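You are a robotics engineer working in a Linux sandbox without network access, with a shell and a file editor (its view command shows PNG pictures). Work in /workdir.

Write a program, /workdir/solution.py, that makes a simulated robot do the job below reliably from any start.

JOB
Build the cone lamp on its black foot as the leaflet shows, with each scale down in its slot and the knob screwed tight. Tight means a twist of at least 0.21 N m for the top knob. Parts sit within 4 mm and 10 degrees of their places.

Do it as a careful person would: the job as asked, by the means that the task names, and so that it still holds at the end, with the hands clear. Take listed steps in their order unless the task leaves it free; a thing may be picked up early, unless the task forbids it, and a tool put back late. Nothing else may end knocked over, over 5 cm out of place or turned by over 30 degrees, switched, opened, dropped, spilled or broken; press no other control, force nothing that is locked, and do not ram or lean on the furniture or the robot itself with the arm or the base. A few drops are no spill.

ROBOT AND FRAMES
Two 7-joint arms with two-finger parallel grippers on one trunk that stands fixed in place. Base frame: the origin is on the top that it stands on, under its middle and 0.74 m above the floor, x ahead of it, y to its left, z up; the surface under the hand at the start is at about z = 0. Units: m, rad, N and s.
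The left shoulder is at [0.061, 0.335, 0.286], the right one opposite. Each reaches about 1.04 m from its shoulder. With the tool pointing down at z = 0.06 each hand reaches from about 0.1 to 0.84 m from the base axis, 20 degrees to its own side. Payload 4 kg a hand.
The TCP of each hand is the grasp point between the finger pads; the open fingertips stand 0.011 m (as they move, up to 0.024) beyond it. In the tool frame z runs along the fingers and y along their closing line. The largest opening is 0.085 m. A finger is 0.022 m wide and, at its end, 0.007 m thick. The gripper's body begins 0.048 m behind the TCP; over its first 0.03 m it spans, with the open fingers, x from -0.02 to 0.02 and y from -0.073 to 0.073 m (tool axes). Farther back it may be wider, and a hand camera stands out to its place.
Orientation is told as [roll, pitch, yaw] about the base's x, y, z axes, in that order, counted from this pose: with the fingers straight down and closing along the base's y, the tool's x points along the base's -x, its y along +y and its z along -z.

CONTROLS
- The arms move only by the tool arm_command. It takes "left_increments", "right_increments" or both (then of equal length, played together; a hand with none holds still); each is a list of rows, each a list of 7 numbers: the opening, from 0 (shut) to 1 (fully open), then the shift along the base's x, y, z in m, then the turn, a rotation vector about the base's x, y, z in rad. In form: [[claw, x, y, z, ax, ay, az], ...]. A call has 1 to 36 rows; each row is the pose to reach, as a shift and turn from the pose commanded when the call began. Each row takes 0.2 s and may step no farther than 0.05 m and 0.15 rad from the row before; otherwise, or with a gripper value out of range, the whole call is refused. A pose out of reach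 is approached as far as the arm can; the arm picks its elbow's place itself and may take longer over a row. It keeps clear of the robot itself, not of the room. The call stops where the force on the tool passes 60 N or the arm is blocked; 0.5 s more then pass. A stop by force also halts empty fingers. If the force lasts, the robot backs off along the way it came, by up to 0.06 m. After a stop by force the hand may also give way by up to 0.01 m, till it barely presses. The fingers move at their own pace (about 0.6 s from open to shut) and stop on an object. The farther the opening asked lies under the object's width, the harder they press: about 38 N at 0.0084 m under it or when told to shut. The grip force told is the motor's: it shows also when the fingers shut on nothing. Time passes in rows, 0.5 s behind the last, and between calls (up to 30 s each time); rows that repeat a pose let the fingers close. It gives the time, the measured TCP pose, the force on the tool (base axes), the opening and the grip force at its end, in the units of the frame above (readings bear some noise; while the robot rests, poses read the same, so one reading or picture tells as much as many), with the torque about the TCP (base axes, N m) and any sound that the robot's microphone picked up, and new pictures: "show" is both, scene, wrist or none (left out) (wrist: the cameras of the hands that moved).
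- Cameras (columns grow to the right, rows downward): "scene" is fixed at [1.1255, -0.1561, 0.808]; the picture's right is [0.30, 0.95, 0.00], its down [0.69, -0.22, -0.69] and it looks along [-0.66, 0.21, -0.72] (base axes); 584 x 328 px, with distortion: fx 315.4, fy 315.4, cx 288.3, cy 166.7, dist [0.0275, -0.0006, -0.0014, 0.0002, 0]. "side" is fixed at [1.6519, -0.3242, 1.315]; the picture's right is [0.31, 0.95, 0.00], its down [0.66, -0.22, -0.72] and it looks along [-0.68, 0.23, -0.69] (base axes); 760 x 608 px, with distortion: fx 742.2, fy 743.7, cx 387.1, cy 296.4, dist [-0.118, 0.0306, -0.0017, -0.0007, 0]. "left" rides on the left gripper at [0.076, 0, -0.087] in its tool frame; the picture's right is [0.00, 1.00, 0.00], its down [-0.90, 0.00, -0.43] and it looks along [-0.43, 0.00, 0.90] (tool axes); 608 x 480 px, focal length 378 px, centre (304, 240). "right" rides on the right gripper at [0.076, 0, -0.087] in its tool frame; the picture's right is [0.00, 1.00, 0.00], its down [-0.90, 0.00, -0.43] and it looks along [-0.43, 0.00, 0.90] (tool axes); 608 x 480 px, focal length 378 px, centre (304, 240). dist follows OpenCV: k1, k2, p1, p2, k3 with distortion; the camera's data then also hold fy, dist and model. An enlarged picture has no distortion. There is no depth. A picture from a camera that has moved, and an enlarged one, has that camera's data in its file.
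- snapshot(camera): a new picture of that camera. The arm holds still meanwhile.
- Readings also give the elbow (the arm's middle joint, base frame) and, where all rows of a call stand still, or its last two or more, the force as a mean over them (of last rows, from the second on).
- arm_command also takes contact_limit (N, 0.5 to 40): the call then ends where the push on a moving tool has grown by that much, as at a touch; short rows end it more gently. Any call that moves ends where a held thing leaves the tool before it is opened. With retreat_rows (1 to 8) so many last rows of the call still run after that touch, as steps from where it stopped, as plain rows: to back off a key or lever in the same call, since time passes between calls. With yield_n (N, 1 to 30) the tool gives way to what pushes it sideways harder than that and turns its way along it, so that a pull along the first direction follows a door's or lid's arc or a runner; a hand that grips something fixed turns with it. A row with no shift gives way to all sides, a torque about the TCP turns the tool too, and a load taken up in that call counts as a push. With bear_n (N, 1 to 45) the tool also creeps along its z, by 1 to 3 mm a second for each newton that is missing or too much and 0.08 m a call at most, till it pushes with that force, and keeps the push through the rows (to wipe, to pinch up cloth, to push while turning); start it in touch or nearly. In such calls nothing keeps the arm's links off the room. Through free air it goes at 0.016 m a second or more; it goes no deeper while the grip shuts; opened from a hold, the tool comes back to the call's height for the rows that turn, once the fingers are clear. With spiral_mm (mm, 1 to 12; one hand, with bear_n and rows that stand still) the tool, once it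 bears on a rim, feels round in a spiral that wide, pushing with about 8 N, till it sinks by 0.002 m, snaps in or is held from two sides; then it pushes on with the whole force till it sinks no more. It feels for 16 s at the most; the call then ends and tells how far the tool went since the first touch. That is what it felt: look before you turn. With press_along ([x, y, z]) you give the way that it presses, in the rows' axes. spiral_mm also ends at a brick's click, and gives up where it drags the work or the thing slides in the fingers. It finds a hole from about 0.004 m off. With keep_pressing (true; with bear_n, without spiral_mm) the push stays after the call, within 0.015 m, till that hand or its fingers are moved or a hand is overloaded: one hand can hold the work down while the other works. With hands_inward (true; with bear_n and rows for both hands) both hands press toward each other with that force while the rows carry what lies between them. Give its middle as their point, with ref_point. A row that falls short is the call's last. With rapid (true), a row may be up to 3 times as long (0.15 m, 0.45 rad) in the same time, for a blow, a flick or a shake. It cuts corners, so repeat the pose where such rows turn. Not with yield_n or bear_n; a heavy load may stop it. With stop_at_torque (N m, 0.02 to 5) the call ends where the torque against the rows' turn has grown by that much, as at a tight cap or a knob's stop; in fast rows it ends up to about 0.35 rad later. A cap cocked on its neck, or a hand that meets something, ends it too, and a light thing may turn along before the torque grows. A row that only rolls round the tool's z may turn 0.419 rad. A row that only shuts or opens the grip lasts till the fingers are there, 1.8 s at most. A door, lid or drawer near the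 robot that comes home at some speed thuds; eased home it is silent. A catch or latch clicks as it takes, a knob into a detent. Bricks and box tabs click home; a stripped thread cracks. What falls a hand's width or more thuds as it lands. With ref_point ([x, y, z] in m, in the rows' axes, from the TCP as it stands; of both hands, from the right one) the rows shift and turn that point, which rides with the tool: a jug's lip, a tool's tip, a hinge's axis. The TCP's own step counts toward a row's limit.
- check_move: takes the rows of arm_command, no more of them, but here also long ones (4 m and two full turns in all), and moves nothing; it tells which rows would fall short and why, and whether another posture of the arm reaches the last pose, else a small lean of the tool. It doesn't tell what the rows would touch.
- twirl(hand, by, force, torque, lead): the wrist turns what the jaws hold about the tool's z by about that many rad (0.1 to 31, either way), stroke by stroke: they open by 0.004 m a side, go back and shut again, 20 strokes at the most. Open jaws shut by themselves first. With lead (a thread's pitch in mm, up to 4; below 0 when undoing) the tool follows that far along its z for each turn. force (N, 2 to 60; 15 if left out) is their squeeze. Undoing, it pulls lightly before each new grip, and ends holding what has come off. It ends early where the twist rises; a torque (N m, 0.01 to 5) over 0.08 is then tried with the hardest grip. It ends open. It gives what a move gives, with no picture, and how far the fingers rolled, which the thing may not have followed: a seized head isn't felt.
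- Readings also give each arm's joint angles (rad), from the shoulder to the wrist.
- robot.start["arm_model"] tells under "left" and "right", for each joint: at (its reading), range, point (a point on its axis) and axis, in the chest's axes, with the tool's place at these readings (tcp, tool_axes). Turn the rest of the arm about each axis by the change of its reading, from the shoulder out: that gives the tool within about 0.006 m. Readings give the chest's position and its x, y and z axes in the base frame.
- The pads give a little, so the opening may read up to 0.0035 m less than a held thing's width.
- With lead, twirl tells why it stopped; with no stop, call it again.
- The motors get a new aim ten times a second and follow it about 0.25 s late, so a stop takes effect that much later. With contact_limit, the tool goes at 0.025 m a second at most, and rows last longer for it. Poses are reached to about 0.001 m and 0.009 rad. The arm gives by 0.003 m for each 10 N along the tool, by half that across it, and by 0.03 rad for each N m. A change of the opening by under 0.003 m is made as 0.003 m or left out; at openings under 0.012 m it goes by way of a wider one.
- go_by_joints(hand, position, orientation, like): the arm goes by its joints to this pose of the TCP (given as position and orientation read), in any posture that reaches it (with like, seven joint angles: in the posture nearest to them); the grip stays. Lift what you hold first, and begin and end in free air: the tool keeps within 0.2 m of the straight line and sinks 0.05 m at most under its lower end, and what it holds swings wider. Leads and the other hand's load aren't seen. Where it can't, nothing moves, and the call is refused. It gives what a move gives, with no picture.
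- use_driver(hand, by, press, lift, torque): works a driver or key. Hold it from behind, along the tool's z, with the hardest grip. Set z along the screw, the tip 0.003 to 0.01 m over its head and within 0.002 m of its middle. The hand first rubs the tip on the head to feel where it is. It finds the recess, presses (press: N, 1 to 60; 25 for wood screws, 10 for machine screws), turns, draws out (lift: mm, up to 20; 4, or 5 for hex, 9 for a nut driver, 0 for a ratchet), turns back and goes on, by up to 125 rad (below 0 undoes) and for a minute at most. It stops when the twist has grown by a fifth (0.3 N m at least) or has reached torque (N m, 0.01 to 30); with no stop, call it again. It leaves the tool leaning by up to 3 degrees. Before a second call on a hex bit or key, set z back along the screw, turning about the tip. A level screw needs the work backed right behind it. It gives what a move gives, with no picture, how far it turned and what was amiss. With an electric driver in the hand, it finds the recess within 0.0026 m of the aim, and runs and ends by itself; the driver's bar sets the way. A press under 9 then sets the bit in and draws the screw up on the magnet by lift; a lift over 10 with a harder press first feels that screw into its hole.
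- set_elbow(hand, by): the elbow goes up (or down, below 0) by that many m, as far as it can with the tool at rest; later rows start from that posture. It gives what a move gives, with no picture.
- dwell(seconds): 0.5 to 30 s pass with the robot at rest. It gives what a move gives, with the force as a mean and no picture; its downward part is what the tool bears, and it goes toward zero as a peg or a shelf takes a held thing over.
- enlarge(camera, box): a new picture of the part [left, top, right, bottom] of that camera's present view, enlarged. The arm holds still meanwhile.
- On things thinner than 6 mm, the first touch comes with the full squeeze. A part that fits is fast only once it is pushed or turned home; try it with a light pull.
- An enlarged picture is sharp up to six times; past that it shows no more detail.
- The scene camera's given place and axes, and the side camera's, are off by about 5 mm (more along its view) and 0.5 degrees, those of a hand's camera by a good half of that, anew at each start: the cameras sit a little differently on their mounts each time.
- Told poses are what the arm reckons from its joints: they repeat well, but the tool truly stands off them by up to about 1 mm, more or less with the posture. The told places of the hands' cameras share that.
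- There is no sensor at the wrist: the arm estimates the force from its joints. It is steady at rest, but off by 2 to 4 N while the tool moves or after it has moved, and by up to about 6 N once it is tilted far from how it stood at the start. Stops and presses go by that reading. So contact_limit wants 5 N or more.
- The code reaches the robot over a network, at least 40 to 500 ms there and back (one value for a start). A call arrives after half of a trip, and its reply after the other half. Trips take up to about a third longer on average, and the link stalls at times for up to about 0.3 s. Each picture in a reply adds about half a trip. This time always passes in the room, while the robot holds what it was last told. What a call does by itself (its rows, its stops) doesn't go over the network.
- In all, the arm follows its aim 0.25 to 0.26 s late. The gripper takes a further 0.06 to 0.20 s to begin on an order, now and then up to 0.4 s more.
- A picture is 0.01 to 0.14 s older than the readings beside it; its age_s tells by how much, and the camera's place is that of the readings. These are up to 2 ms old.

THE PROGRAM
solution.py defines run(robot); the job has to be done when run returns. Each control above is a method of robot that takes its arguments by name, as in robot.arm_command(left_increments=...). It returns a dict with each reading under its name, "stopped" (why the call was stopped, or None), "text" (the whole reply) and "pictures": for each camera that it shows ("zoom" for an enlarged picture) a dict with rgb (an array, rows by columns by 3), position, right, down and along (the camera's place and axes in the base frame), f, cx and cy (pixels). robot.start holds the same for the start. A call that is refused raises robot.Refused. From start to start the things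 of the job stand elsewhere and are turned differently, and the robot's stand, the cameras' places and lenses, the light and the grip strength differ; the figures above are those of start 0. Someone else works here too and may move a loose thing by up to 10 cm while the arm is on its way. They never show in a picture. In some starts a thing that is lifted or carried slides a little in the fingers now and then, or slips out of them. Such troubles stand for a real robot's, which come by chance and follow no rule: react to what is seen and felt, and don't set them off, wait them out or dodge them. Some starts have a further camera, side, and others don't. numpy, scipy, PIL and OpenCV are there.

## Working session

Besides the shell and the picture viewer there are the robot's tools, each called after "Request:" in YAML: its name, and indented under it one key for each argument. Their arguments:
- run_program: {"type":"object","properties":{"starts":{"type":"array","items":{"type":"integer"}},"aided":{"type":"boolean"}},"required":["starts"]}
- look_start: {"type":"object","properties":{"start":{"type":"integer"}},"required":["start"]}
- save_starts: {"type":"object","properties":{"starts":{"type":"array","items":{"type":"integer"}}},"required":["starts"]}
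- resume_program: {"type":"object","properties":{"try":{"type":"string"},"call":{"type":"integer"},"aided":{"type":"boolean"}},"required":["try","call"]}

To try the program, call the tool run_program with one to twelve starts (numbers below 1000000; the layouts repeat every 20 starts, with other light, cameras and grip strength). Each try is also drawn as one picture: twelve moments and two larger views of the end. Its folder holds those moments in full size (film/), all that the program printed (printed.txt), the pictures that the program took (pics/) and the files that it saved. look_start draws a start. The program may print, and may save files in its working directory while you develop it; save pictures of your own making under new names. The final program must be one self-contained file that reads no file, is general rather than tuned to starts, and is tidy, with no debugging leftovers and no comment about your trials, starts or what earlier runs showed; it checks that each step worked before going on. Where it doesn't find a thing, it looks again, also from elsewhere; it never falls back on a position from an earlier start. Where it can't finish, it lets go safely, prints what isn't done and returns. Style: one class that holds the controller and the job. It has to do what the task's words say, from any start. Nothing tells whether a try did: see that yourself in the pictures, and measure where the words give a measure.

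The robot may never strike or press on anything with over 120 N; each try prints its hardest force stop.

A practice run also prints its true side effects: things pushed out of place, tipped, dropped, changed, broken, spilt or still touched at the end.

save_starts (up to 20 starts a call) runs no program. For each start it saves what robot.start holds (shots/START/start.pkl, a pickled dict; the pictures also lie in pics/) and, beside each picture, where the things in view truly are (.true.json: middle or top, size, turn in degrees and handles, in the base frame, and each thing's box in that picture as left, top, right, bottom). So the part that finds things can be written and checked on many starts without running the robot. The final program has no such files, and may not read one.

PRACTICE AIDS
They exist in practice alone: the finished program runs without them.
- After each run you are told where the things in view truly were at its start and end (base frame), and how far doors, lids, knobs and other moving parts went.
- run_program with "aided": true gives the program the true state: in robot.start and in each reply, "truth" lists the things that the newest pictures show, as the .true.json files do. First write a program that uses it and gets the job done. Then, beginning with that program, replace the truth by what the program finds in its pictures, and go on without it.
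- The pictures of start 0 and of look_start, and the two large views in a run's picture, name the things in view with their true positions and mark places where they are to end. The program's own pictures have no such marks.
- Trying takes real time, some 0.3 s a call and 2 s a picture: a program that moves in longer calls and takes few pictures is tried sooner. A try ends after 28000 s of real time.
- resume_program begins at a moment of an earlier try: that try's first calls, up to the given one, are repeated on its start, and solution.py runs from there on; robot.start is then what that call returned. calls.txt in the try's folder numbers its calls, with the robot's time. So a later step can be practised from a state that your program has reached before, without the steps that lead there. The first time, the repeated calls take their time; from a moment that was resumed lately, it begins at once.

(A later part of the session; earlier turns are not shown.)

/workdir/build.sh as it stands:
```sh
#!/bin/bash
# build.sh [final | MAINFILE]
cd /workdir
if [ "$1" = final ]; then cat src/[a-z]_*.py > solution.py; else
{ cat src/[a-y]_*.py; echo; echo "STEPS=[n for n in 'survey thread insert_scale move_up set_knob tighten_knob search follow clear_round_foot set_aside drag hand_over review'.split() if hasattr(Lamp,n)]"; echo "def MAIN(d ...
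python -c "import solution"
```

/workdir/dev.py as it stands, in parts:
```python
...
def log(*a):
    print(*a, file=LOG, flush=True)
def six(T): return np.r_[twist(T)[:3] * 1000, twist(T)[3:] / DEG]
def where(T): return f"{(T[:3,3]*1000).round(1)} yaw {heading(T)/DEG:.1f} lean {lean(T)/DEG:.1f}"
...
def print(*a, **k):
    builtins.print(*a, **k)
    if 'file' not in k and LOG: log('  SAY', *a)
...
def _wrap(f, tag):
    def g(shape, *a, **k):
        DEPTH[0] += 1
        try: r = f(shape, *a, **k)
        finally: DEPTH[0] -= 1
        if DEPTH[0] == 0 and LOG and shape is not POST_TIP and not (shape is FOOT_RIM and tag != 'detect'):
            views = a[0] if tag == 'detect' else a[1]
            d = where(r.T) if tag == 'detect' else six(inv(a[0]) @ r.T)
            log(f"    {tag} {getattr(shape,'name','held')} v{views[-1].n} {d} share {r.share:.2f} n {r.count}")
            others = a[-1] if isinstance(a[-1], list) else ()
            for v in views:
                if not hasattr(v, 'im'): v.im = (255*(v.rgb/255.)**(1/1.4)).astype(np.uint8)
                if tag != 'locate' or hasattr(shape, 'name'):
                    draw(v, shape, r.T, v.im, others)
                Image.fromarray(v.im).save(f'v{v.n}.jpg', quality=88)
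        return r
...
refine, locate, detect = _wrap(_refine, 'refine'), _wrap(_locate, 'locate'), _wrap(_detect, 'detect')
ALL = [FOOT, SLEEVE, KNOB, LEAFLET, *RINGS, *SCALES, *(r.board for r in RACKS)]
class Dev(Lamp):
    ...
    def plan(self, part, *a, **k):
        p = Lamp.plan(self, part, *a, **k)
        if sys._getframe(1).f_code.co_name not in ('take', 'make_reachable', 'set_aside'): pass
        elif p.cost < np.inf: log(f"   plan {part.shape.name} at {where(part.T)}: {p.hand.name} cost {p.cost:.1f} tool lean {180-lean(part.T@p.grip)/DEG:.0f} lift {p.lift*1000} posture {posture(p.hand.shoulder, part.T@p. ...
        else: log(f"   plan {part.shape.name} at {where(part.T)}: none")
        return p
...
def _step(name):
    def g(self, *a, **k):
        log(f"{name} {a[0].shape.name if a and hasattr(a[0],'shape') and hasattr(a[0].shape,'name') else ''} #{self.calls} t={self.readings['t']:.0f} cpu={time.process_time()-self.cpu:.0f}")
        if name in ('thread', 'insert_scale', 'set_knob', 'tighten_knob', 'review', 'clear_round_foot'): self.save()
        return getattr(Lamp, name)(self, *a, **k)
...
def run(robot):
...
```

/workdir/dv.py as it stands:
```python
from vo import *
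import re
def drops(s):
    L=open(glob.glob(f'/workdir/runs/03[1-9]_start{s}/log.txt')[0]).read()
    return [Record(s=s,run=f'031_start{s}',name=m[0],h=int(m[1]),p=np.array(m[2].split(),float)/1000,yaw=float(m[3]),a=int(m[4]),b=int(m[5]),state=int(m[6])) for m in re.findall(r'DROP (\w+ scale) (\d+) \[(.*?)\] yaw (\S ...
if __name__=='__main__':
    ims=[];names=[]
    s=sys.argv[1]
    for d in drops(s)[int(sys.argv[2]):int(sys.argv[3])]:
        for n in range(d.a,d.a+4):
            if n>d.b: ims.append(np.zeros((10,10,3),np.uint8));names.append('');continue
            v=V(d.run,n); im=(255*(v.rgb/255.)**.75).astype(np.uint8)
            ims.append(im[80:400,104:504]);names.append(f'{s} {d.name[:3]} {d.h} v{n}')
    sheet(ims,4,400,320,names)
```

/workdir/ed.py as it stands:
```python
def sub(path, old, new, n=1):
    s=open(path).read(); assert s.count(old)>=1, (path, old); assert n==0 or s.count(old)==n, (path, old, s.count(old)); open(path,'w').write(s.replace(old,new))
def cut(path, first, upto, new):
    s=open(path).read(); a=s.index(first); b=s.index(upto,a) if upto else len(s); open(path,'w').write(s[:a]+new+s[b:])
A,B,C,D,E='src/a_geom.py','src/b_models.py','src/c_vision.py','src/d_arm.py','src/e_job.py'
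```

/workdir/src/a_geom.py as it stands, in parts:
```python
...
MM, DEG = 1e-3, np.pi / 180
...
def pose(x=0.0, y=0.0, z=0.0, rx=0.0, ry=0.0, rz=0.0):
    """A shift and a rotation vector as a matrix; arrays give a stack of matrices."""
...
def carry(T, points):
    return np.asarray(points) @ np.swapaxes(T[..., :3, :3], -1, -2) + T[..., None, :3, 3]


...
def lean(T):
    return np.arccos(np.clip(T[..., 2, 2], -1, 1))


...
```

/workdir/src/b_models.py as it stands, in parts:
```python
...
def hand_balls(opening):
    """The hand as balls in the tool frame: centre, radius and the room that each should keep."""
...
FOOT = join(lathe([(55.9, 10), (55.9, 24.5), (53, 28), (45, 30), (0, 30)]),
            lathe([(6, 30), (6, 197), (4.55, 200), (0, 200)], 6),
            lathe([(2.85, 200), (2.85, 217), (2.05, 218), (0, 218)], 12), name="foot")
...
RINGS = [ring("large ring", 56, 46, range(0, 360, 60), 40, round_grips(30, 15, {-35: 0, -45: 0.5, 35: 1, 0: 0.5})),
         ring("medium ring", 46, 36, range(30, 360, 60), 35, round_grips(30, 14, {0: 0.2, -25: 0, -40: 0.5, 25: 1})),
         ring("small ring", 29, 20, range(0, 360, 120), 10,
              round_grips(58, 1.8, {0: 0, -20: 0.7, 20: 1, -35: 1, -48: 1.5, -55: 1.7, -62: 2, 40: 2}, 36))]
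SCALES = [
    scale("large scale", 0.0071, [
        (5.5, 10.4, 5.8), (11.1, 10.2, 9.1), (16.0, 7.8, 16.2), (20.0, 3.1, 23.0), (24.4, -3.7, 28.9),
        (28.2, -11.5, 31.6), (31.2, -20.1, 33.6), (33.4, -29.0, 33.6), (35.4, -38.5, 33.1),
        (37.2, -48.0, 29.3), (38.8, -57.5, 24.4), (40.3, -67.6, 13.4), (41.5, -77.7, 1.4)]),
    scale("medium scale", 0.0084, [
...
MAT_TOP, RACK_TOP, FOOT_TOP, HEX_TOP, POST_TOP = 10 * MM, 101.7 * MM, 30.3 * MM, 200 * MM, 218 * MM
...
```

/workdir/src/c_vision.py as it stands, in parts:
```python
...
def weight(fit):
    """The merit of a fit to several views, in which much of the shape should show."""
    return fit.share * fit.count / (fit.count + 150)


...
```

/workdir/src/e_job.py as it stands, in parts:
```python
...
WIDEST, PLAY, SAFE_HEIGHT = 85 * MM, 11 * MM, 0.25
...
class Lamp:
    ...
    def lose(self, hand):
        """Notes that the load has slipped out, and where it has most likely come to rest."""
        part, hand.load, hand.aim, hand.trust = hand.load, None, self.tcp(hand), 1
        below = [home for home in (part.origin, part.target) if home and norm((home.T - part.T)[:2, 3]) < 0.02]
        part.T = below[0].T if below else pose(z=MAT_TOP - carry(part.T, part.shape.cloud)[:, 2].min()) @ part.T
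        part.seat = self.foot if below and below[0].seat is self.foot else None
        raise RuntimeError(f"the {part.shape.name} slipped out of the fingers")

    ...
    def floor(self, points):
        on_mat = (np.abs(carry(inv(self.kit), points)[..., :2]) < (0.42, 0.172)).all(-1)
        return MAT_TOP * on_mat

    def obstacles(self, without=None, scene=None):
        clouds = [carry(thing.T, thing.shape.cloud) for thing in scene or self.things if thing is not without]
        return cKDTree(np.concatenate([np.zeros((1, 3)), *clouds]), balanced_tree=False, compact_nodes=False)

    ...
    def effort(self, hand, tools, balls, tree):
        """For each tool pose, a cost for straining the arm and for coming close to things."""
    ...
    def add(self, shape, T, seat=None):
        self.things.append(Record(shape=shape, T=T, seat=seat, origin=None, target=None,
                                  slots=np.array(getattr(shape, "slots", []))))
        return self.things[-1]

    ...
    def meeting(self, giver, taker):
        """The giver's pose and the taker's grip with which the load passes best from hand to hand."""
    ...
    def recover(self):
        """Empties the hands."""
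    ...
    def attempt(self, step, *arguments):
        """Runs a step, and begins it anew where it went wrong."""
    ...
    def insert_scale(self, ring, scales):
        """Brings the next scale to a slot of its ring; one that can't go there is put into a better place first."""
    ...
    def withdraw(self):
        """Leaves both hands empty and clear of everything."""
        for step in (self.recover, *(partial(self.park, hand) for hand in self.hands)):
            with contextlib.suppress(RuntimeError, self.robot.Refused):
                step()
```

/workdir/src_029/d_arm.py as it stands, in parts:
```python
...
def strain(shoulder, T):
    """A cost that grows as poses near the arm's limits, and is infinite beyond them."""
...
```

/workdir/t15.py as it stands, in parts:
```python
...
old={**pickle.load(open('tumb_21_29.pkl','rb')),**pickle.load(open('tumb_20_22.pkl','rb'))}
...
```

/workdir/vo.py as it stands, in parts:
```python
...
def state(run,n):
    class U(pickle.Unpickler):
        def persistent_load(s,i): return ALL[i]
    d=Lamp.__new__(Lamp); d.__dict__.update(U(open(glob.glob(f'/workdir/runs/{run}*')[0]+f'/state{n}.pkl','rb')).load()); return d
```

```bash
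cd /workdir && cat > t17.py <<'EOF'
exec(open('t15.py').read().split('for s in sys')[0])
def scene(s,k):
    d=drops(s)[k];st=state(d.run,d.state);st.chance=np.random.default_rng(0);shape=SHAPES[d.name];T=old[(s,d.state)].T
    tier=[k for k in range(3) if SCALES[k] is shape][0];z=FOOT_TOP+.085
    st.sleeve.T=st.foot.T@pose(z=FOOT_TOP);st.sleeve.seat=st.foot
    for k in range(tier+1):
        st.rings[k].T=st.foot.T@pose(z=z,rz=30*DEG);st.rings[k].seat=st.foot;z+=RINGS[k].height
        if k<tier:
            st.things=[t for t in st.things if t.shape is not SCALES[k]]
            for slot in RINGS[k].slots: st.add(SCALES[k],st.rings[k].T@slot,st.rings[k])
    return st,st.add(shape,T)
if __name__=='__main__':
  for s,k in (('29',2),('21',7),('29',6),('22',6),('29',5),('21',5),('21',4),('21',6),('29',4)):
    st,p=scene(s,k);print(s,k,p.shape.name,where(p.T),'kit',(inv(st.kit)@p.T)[:2,3].round(3),'foot',(inv(st.kit)@st.foot.T)[:2,3].round(3),'racks',[(inv(st.kit)@r.T)[0,3].round(3) for r in st.racks])
    for kind in p.shape.makeshifts:
        G=p.T@kind.tools;b=hand_balls(kind.width+PLAY);tree=st.obstacles()
        c=np.min([st.effort(h,G,b,tree) for h in st.hands],0);i=c.argmin();C=carry(G[i],b[:,:3])
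        gap=np.minimum(tree.query(C)[0],C[:,2]-st.floor(C))-b[:,3];j=(gap/b[:,4]).argmin()
        who=min(st.things,key=lambda t:cKDTree(carry(t.T,t.shape.cloud)).query(C[j])[0]).shape.name
        print(f'   w{kind.width*1000:.0f} cost {c[i]:.0f} lean {180-lean(G[i])/DEG:.0f} ball {b[j]*1000} at z {C[j,2]*1000:.0f} gap {gap[j]*1000:.1f} {who}')
EOF
python t17.py
```

```text
29 2 large scale [577.1 -30.4  16.8] yaw 33.7 lean 88.1 kit [0.1  0.06] foot [-0.   -0.04] racks [np.float64(0.325), np.float64(-0.325), np.float64(-0.19)]
   w67 cost 220 lean 43 ball [ -7.4  -42.6   10.12   3.6    1.5 ] at z 6 gap -7.2 large scale
   w3 cost 73 lean 63 ball [   0.    0. -310.   62.   20.] at z 200 gap -22.1 leaflet
21 7 small scale [432.3 138.8  17.5] yaw -17.6 lean 90.0 kit [-0.12  0.07] foot [-0.   -0.04] racks [np.float64(0.326), np.float64(-0.326), np.float64(-0.19)]
   w66 cost 271 lean 52 ball [-7.4  41.8  10.76  3.6   1.5 ] at z 5 gap -8.4 small scale
   w3 cost 79 lean 41 ball [-10.    -6.72 -58.    11.     7.  ] at z 101 gap -9.6 rack
29 6 small scale [296.9  43.5  17.1] yaw -56.6 lean 30.5 kit [-0.15 -0.09] foot [-0.   -0.04] racks [np.float64(0.325), np.float64(-0.325), np.float64(-0.19)]
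   w66 cost 69 lean 9 ball [ 75.  12. -90.  15.  10.] at z 107 gap -9.2 rack
   w3 cost 345 lean 97 ball [-10.   33.6 -72.   11.    7. ] at z -26 gap -46.8 rack
22 6 small scale [365.6 -33.3  15.6] yaw 62.7 lean 90.5 kit [-0.05 -0.09] foot [ 0.   -0.04] racks [np.float64(0.325), np.float64(-0.325), np.float64(-0.19)]
   w66 cost 76 lean 39 ball [ 10.   -35.18 -72.    11.     7.  ] at z 119 gap -8.8 large scale
   w3 cost 78 lean 82 ball [ 10.   -20.16 -72.    11.     7.  ] at z 75 gap -8.9 leaflet
29 5 medium scale [299.2 -25.9  25.5] yaw -175.4 lean 142.4 kit [-0.1  -0.14] foot [-0.   -0.04] racks [np.float64(0.325), np.float64(-0.325), np.float64(-0.19)]
   w64 cost 77 lean 12 ball [ 10.   -58.08 -72.    11.     7.  ] at z 108 gap -9.2 small scale
   w3 cost 77 lean 78 ball [   0.    0. -130.   46.   15.] at z 58 gap -19.7 leaflet
21 5 medium scale [257.5 214.3  15.2] yaw -38.8 lean 71.5 kit [-0.3  0. ] foot [-0.   -0.04] racks [np.float64(0.326), np.float64(-0.326), np.float64(-0.19)]
   w64 cost 59 lean 8 ball [ -7.  -53.6 -29.   13.    6. ] at z 80 gap -2.1 medium scale
   w3 cost 199 lean 98 ball [-10.   33.6 -72.   11.    7. ] at z -10 gap -31.0 rack
21 4 medium scale [221.4  58.9  22.7] yaw 119.5 lean 138.8 kit [-0.21 -0.13] foot [-0.   -0.04] racks [np.float64(0.326), np.float64(-0.326), np.float64(-0.19)]
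   w64 cost 87 lean 44 ball [-18.  18. -98.  21.  10.] at z 105 gap -17.0 rack
   w3 cost 69 lean 14 ball [  7. -23. -29.  13.   6.] at z 104 gap -5.4 rack
21 6 small scale [281.8  31.4  16.5] yaw -144.1 lean 89.2 kit [-0.15 -0.11] foot [-0.   -0.04] racks [np.float64(0.326), np.float64(-0.326), np.float64(-0.19)]
   w66 cost 635 lean 104 ball [ -7.4  -41.8   10.76   3.6    1.5 ] at z -1 gap -14.7 small scale
   w3 cost 77 lean 65 ball [ 18. -18. -98.  21.  10.] at z 106 gap -13.4 small scale
29 4 medium scale [256.   98.2  18. ] yaw 88.3 lean 90.7 kit [-0.22 -0.08] foot [-0.   -0.04] racks [np.float64(0.325), np.float64(-0.325), np.float64(-0.19)]
   w64 cost 338 lean 55 ball [-7.4  41.1  11.32  3.6   1.5 ] at z 4 gap -9.9 medium scale
   w3 cost 81 lean 55 ball [  6.   -15.   -15.83   7.     4.  ] at z 92 gap -6.0 rack
```

```bash
cd /workdir && cat > t18.py <<'EOF'
from t17 import *
st,p=scene('29',2);kind=p.shape.makeshifts[1]
G=p.T@kind.tools;b=hand_balls(kind.width+PLAY);tree=st.obstacles()
for i in np.argsort(-lean(G))[:12]:
    C=carry(G[i],b[:,:3]);gap=np.minimum(tree.query(C)[0],C[:,2]-st.floor(C))-b[:,3];j=(gap/b[:,4]).argmin()
    who=min(st.things,key=lambda t:cKDTree(carry(t.T,t.shape.cloud)).query(C[j])[0]).shape.name
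    print(i,f'lean {180-lean(G[i])/DEG:.0f}',[strain(h.shoulder,G[i]).round(1) for h in st.hands],b[j]*1000,(C[j]*1000).round(),f'{gap[j]*1000:.1f}',who)
print([(t.shape.name,(t.T[:3,3]*1000).round()) for t in st.things if 'scale' not in t.shape.name])
EOF
python t18.py
```

```text
0 lean 63 [np.float64(inf), np.float64(0.4)] [   0.    0. -310.   62.   20.] [ 516. -328.  200.] -22.1 leaflet
1 lean 63 [np.float64(inf), np.float64(0.4)] [   0.    0. -310.   62.   20.] [ 516. -328.  200.] -22.1 leaflet
2 lean 65 [np.float64(inf), np.float64(inf)] [   0.    0. -310.   62.   20.] [ 437. -302.  191.] -58.5 leaflet
3 lean 65 [np.float64(inf), np.float64(inf)] [   0.    0. -310.   62.   20.] [ 437. -302.  191.] -58.5 leaflet
20 lean 67 [np.float64(inf), np.float64(0.5)] [   0.    0. -310.   62.   20.] [ 507. -341.  182.] -41.9 leaflet
21 lean 67 [np.float64(inf), np.float64(0.5)] [   0.    0. -310.   62.   20.] [ 507. -341.  182.] -41.9 leaflet
83 lean 67 [np.float64(inf), np.float64(inf)] [   0.    0. -310.   62.   20.] [ 442. -319.  183.] -51.1 leaflet
82 lean 67 [np.float64(inf), np.float64(inf)] [   0.    0. -310.   62.   20.] [ 442. -319.  183.] -51.1 leaflet
22 lean 68 [np.float64(inf), np.float64(inf)] [   0.    0. -310.   62.   20.] [ 430. -310.  179.] -48.8 leaflet
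23 lean 68 [np.float64(inf), np.float64(inf)] [   0.    0. -310.   62.   20.] [ 430. -310.  179.] -48.8 leaflet
85 lean 68 [np.float64(0.4), np.float64(inf)] [   0.    0. -310.   62.   20.] [ 378. -264.  180.] -45.8 leaflet
84 lean 68 [np.float64(0.4), np.float64(inf)] [   0.    0. -310.   62.   20.] [ 378. -264.  180.] -45.8 leaflet
[('foot', array([438., -28.,   0.])), ('rack', array([ 696., -230.,  102.])), ('rack', array([236., 230., 102.])), ('rack', array([331., 134., 102.])), ('leaflet', array([466.,  -0.,   0.])), ('large ring', array([438., -28., 115.])), ('medium ring', array([ 498., -180.,   11.])), ('small ring', array([547.,  69.,  10.])), ('sleeve', array([438., -28.,  30.])), ('knob', array([ 368., -103.,   10.]))]
```

```bash
cd /workdir
sed -i "s/hand_over review'/hand_over review hunt retrieve stow lay_down'/" build.sh
python - <<'EOF'
from ed import *
sub('dev.py',"if sys._getframe(1).f_code.co_name not in ('take', 'make_reachable', 'set_aside'): pass","if sys._getframe(1).f_code.co_name not in ('take', 'make_reachable', 'set_aside', 'retrieve'): pass")
sub('dev.py',"d = where(r.T) if tag == 'detect' else six(inv(a[0]) @ r.T)","d = where(r.T) if tag == 'detect' else six(inv(a[0]) @ r.T)\n            if tag == 'tumbled': d = f\"{(r.T[:3,3]*1000).round()} {Rotation.from_matrix(r.T[:3,:3]).as_euler('ZYX',degrees=True).round()} weight {weight(r):.2f}\"")
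sub('dev.py',"views = a[0] if tag == 'detect' else a[1]","views = a[0] if tag in ('detect', 'tumbled') else a[1]")
sub('dev.py',"d = where(r.T) if tag == 'detect' else","d = where(r.T) if tag in ('detect', 'tumbled') else")
sub('dev.py',"ALL = [FOOT","tumbled = _wrap(tumbled, 'tumbled')\nALL = [FOOT")
sub('dev.py',"'review', 'clear_round_foot')","'review', 'clear_round_foot', 'retrieve')")
EOF
cat > x3.py <<'EOF'
def inject(d, rng, share, heights=(.012,.22)):
    plain_move=d.move; plain_grasp=d.grasp; d.due=None
    def grasp(hand,part,*a):
        first=part.origin is None and part.seat is not None and hasattr(part.shape,'steep_grips')
        r=plain_grasp(hand,part,*a)
        d.due=hand.aim[2,3]+rng.uniform(*heights) if r and first and rng.random()<share else None
        d.z0=hand.aim[2,3]
        return r
    def move(hand,poses,**k):
        if hand.load and d.due and (poses[:,2,3]>d.due).any():
            i=np.argmax(poses[:,2,3]>d.due); d.due=None; plain_move(hand,poses[:i+1],**k)
            part=hand.load; log('DROP',part.shape.name,round((hand.aim[2,3]-d.z0)*1000),where(part.T)); hand.load=None
            hand.opening=0.016; plain_move(hand,np.array([hand.aim]*2)); hand.load=part; d.lose(hand)
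        return plain_move(hand,poses,**k)
    d.__dict__['move']=move; d.__dict__['grasp']=grasp
def _save(self):
    class P(pickle.Pickler):
        def persistent_id(s, o): return next((i for i, x in enumerate(ALL) if o is x), None)
    with open(f'state{self.calls}.pkl', 'wb') as f: P(f).dump({k: v for k, v in self.__dict__.items() if k not in ('robot', 'readings', 'cpu', 'move', 'grasp')})
Dev.save=_save
def MAIN(d):
    d.attempt(d.survey)
    inject(d,np.random.default_rng(int(abs(d.knob.T[0,3])*1e6)),0.45)
    d.attempt(d.clear_round_foot); d.attempt(d.thread,d.sleeve)
    for tier in range(3):
        d.attempt(d.thread,d.rings[tier]); scales=d.scales[tier]
        for _ in range(20):
            if all(s.seat is d.rings[tier] for s in scales): break
            try:
                for k in range(3):
                    try: d.recover(); d.insert_scale(d.rings[tier],scales); break
                    except RuntimeError as e:
                        log('  SAY again',e)
                        if k==2 or 'no way' in str(e): raise
            except RuntimeError as e:
                log('GIVEUP',e); print('giveup',tier,e); d.recover(); scales[:]=[s for s in scales if s.seat]
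    d.withdraw()
EOF
./build.sh x3.py
```

```text
(no output)
```

Request:
run_program:
  starts: [37,40,42,44]

```text
start 37: the program ran to its end; ended at 1540 s after 791 calls; force stops 0; side effects: none; picture: runs/032_start37/film.png
truly, at the start (base frame, m): light sleeve middle [0.54, 0.013, 0.052], turned 175.0 degrees; large lamp ring middle [0.651, -0.064, 0.029], turned 135.0 degrees; large veneer scale middle [0.743, -0.135, 0.069], turned 135.0 degrees; large veneer scale middle [0.673, -0.206, 0.069], turned 135.0 degrees; large veneer scale middle [0.602, -0.277, 0.069], turned 135.0 degrees; large veneer scale middle [0.791, -0.183, 0.069], turned -45.0 degrees; large veneer scale middle [0.72, -0.253, 0.069], turned -45.0 degrees; large veneer scale middle [0.65, -0.324, 0.069], turned -45.0 degrees; medium lamp ring middle [0.572, -0.165, 0.027], turned -56.0 degrees; medium veneer scale middle [0.28, 0.328, 0.078], turned 135.0 degrees; medium veneer scale middle [0.209, 0.258, 0.078], turned 135.0 degrees; medium veneer scale middle [0.138, 0.187, 0.078], turned 135.0 degrees; medium veneer scale middle [0.335, 0.273, 0.078], turned -45.0 degrees; medium veneer scale middle [0.265, 0.202, 0.078], turned -45.0 degrees; medium veneer scale middle [0.194, 0.131, 0.078], turned -45.0 degrees; small lamp ring middle [0.329, 0.053, 0.014], turned 64.0 degrees
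truly, at the end (base frame, m): light sleeve middle [0.439, -0.029, 0.072], turned 172.0 degrees; large lamp ring middle [0.439, -0.028, 0.134], turned -166.0 degrees; large veneer scale middle [0.483, -0.074, 0.092], turned -46.0 degrees; large veneer scale middle [0.377, -0.044, 0.092], turned -166.0 degrees; large veneer scale middle [0.421, -0.09, 0.092], turned -106.0 degrees; large veneer scale middle [0.394, 0.017, 0.092], turned 135.0 degrees; large veneer scale middle [0.5, -0.013, 0.092], turned 14.0 degrees; large veneer scale middle [0.456, 0.033, 0.092], turned 75.0 degrees; medium lamp ring middle [0.438, -0.029, 0.172], turned 14.0 degrees; medium veneer scale middle [0.452, -0.086, 0.141], turned -76.0 degrees; medium veneer scale middle [0.481, 0.012, 0.141], turned 45.0 degrees; medium veneer scale middle [0.495, -0.045, 0.141], turned -16.0 degrees; medium veneer scale middle [0.381, -0.012, 0.141], turned 165.0 degrees; medium veneer scale middle [0.396, -0.069, 0.141], turned -137.0 degrees; medium veneer scale middle [0.425, 0.029, 0.141], turned 104.0 degrees; small lamp ring middle [0.329, 0.053, 0.014], turned 64.0 degrees
Trying again: there is no way to take the small ring.
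Trying again: there is no way to take the small ring.
Trying again: there is no way to take the small ring.
Trying again: there is no way to take the small ring.
EXC RuntimeError: there is no way to take the small ring

start 40: the program ran to its end; ended at 1370 s after 766 calls; force stops 0; side effects: none; picture: runs/032_start40/film.png
truly, at the start (base frame, m): light sleeve middle [0.453, 0.088, 0.052], turned -139.0 degrees; large lamp ring middle [0.622, -0.077, 0.029], turned 141.0 degrees; large veneer scale middle [0.743, -0.135, 0.069], turned 135.0 degrees; large veneer scale middle [0.673, -0.206, 0.069], turned 135.0 degrees; large veneer scale middle [0.602, -0.277, 0.069], turned 135.0 degrees; large veneer scale middle [0.791, -0.183, 0.069], turned -45.0 degrees; large veneer scale middle [0.72, -0.253, 0.069], turned -45.0 degrees; large veneer scale middle [0.65, -0.324, 0.069], turned -45.0 degrees; medium lamp ring middle [0.482, -0.194, 0.027], turned -125.0 degrees; medium veneer scale middle [0.28, 0.328, 0.078], turned 135.0 degrees; medium veneer scale middle [0.209, 0.258, 0.078], turned 135.0 degrees; medium veneer scale middle [0.138, 0.187, 0.078], turned 135.0 degrees; medium veneer scale middle [0.335, 0.273, 0.078], turned -45.0 degrees; medium veneer scale middle [0.265, 0.202, 0.078], turned -45.0 degrees; medium veneer scale middle [0.194, 0.131, 0.078], turned -45.0 degrees; small lamp ring middle [0.545, 0.146, 0.014], turned -18.0 degrees
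truly, at the end (base frame, m): light sleeve middle [0.439, -0.028, 0.072], turned -130.0 degrees; large lamp ring middle [0.439, -0.028, 0.134], turned -165.0 degrees; large veneer scale middle [0.377, -0.045, 0.092], turned -164.0 degrees; large veneer scale middle [0.5, -0.011, 0.092], turned 15.0 degrees; large veneer scale middle [0.455, 0.034, 0.092], turned 76.0 degrees; large veneer scale middle [0.393, 0.016, 0.092], turned 136.0 degrees; large veneer scale middle [0.422, -0.089, 0.092], turned -105.0 degrees; large veneer scale middle [0.483, -0.073, 0.092], turned -46.0 degrees; medium lamp ring middle [0.438, -0.028, 0.172], turned -45.0 degrees; medium veneer scale middle [0.423, 0.029, 0.141], turned 105.0 degrees; medium veneer scale middle [0.397, -0.07, 0.141], turned -136.0 degrees; medium veneer scale middle [0.496, -0.044, 0.141], turned -15.0 degrees; medium veneer scale middle [0.32, 0.289, 0.074], turned -45.0 degrees; medium veneer scale middle [0.454, -0.085, 0.141], turned -75.0 degrees; medium veneer scale middle [0.481, 0.014, 0.141], turned 45.0 degrees; small lamp ring middle [0.439, -0.028, 0.194], turned 17.0 degrees
giveup 1 there is no way to bring the medium scale to its place

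start 42: the program ran to its end; ended at 768 s after 479 calls; force stops 0; side effects: lamp large ring is still touched; picture: runs/032_start42/film.png
truly, at the start (base frame, m): light sleeve middle [0.541, 0.059, 0.052], turned 26.0 degrees; large lamp ring middle [0.651, -0.064, 0.029], turned 135.0 degrees; large veneer scale middle [0.743, -0.135, 0.069], turned 135.0 degrees; large veneer scale middle [0.673, -0.206, 0.069], turned 135.0 degrees; large veneer scale middle [0.602, -0.277, 0.069], turned 135.0 degrees; large veneer scale middle [0.791, -0.183, 0.069], turned -45.0 degrees; large veneer scale middle [0.72, -0.253, 0.069], turned -45.0 degrees; large veneer scale middle [0.65, -0.324, 0.069], turned -45.0 degrees; medium lamp ring middle [0.52, -0.18, 0.027], turned 50.0 degrees; medium veneer scale middle [0.28, 0.328, 0.078], turned 135.0 degrees; medium veneer scale middle [0.209, 0.258, 0.078], turned 135.0 degrees; medium veneer scale middle [0.138, 0.187, 0.078], turned 135.0 degrees; medium veneer scale middle [0.335, 0.273, 0.078], turned -45.0 degrees; medium veneer scale middle [0.265, 0.202, 0.078], turned -45.0 degrees; medium veneer scale middle [0.194, 0.131, 0.078], turned -45.0 degrees; small lamp ring middle [0.537, 0.158, 0.014], turned 51.0 degrees
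truly, at the end (base frame, m): light sleeve middle [0.439, -0.028, 0.072], turned 29.0 degrees; large lamp ring middle [0.441, -0.031, 0.25], turned -177.0 degrees; large veneer scale middle [0.744, -0.135, 0.069], turned 135.0 degrees; large veneer scale middle [0.673, -0.206, 0.069], turned 135.0 degrees; large veneer scale middle [0.602, -0.277, 0.069], turned 135.0 degrees; large veneer scale middle [0.791, -0.183, 0.069], turned -45.0 degrees; large veneer scale middle [0.72, -0.253, 0.069], turned -45.0 degrees; large veneer scale middle [0.65, -0.324, 0.069], turned -45.0 degrees; medium lamp ring middle [0.52, -0.18, 0.027], turned 50.0 degrees; medium veneer scale middle [0.28, 0.328, 0.078], turned 135.0 degrees; medium veneer scale middle [0.209, 0.258, 0.078], turned 135.0 degrees; medium veneer scale middle [0.139, 0.187, 0.078], turned 135.0 degrees; medium veneer scale middle [0.335, 0.273, 0.078], turned -45.0 degrees; medium veneer scale middle [0.265, 0.202, 0.078], turned -45.0 degrees; medium veneer scale middle [0.194, 0.131, 0.078], turned -45.0 degrees; small lamp ring middle [0.537, 0.159, 0.014], turned 51.0 degrees
Trying again: the large ring doesn't go in.
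Trying again: the large ring doesn't go in.
Trying again: the large ring doesn't go in.
Trying again: the large ring doesn't go in.
EXC RuntimeError: the large ring doesn't go in

start 44: the program ran to its end; ended at 2067 s after 966 calls; force stops 0; side effects: none; picture: runs/032_start44/film.png
truly, at the start (base frame, m): light sleeve middle [0.601, 0.028, 0.052], turned 135.0 degrees; large lamp ring middle [0.679, -0.038, 0.029], turned 123.0 degrees; large veneer scale middle [0.743, -0.135, 0.069], turned 135.0 degrees; large veneer scale middle [0.673, -0.206, 0.069], turned 135.0 degrees; large veneer scale middle [0.602, -0.277, 0.069], turned 135.0 degrees; large veneer scale middle [0.791, -0.183, 0.069], turned -45.0 degrees; large veneer scale middle [0.72, -0.253, 0.069], turned -45.0 degrees; large veneer scale middle [0.65, -0.324, 0.069], turned -45.0 degrees; medium lamp ring middle [0.52, -0.158, 0.027], turned -97.0 degrees; medium veneer scale middle [0.28, 0.328, 0.078], turned 135.0 degrees; medium veneer scale middle [0.209, 0.258, 0.078], turned 135.0 degrees; medium veneer scale middle [0.138, 0.187, 0.078], turned 135.0 degrees; medium veneer scale middle [0.335, 0.273, 0.078], turned -45.0 degrees; medium veneer scale middle [0.265, 0.202, 0.078], turned -45.0 degrees; medium veneer scale middle [0.194, 0.131, 0.078], turned -45.0 degrees; small lamp ring middle [0.565, 0.117, 0.014], turned -59.0 degrees
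truly, at the end (base frame, m): light sleeve middle [0.439, -0.027, 0.072], turned 130.0 degrees; large lamp ring middle [0.439, -0.028, 0.134], turned 78.0 degrees; large veneer scale middle [0.486, -0.071, 0.092], turned -42.0 degrees; large veneer scale middle [0.489, -0.196, 0.02], turned 134.0 degrees; large veneer scale middle [0.499, -0.008, 0.092], turned 18.0 degrees; large veneer scale middle [0.391, 0.015, 0.092], turned 138.0 degrees; large veneer scale middle [0.426, -0.09, 0.092], turned -99.0 degrees; large veneer scale middle [0.452, 0.035, 0.092], turned 79.0 degrees; medium lamp ring middle [0.438, -0.028, 0.172], turned -45.0 degrees; medium veneer scale middle [0.48, 0.013, 0.141], turned 45.0 degrees; medium veneer scale middle [0.396, -0.069, 0.141], turned -136.0 degrees; medium veneer scale middle [0.423, 0.029, 0.141], turned 106.0 degrees; medium veneer scale middle [0.495, -0.044, 0.141], turned -15.0 degrees; medium veneer scale middle [0.249, 0.218, 0.074], turned -45.0 degrees; medium veneer scale middle [0.382, -0.012, 0.141], turned 164.0 degrees; small lamp ring middle [0.439, -0.028, 0.194], turned -104.0 degrees
giveup 0 there is no way to bring the large scale to its place
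giveup 1 the medium scale slipped out of the fingers
giveup 2 there is no way to bring the small scale to its place
giveup 2 there is no way to bring the small scale to its place
```

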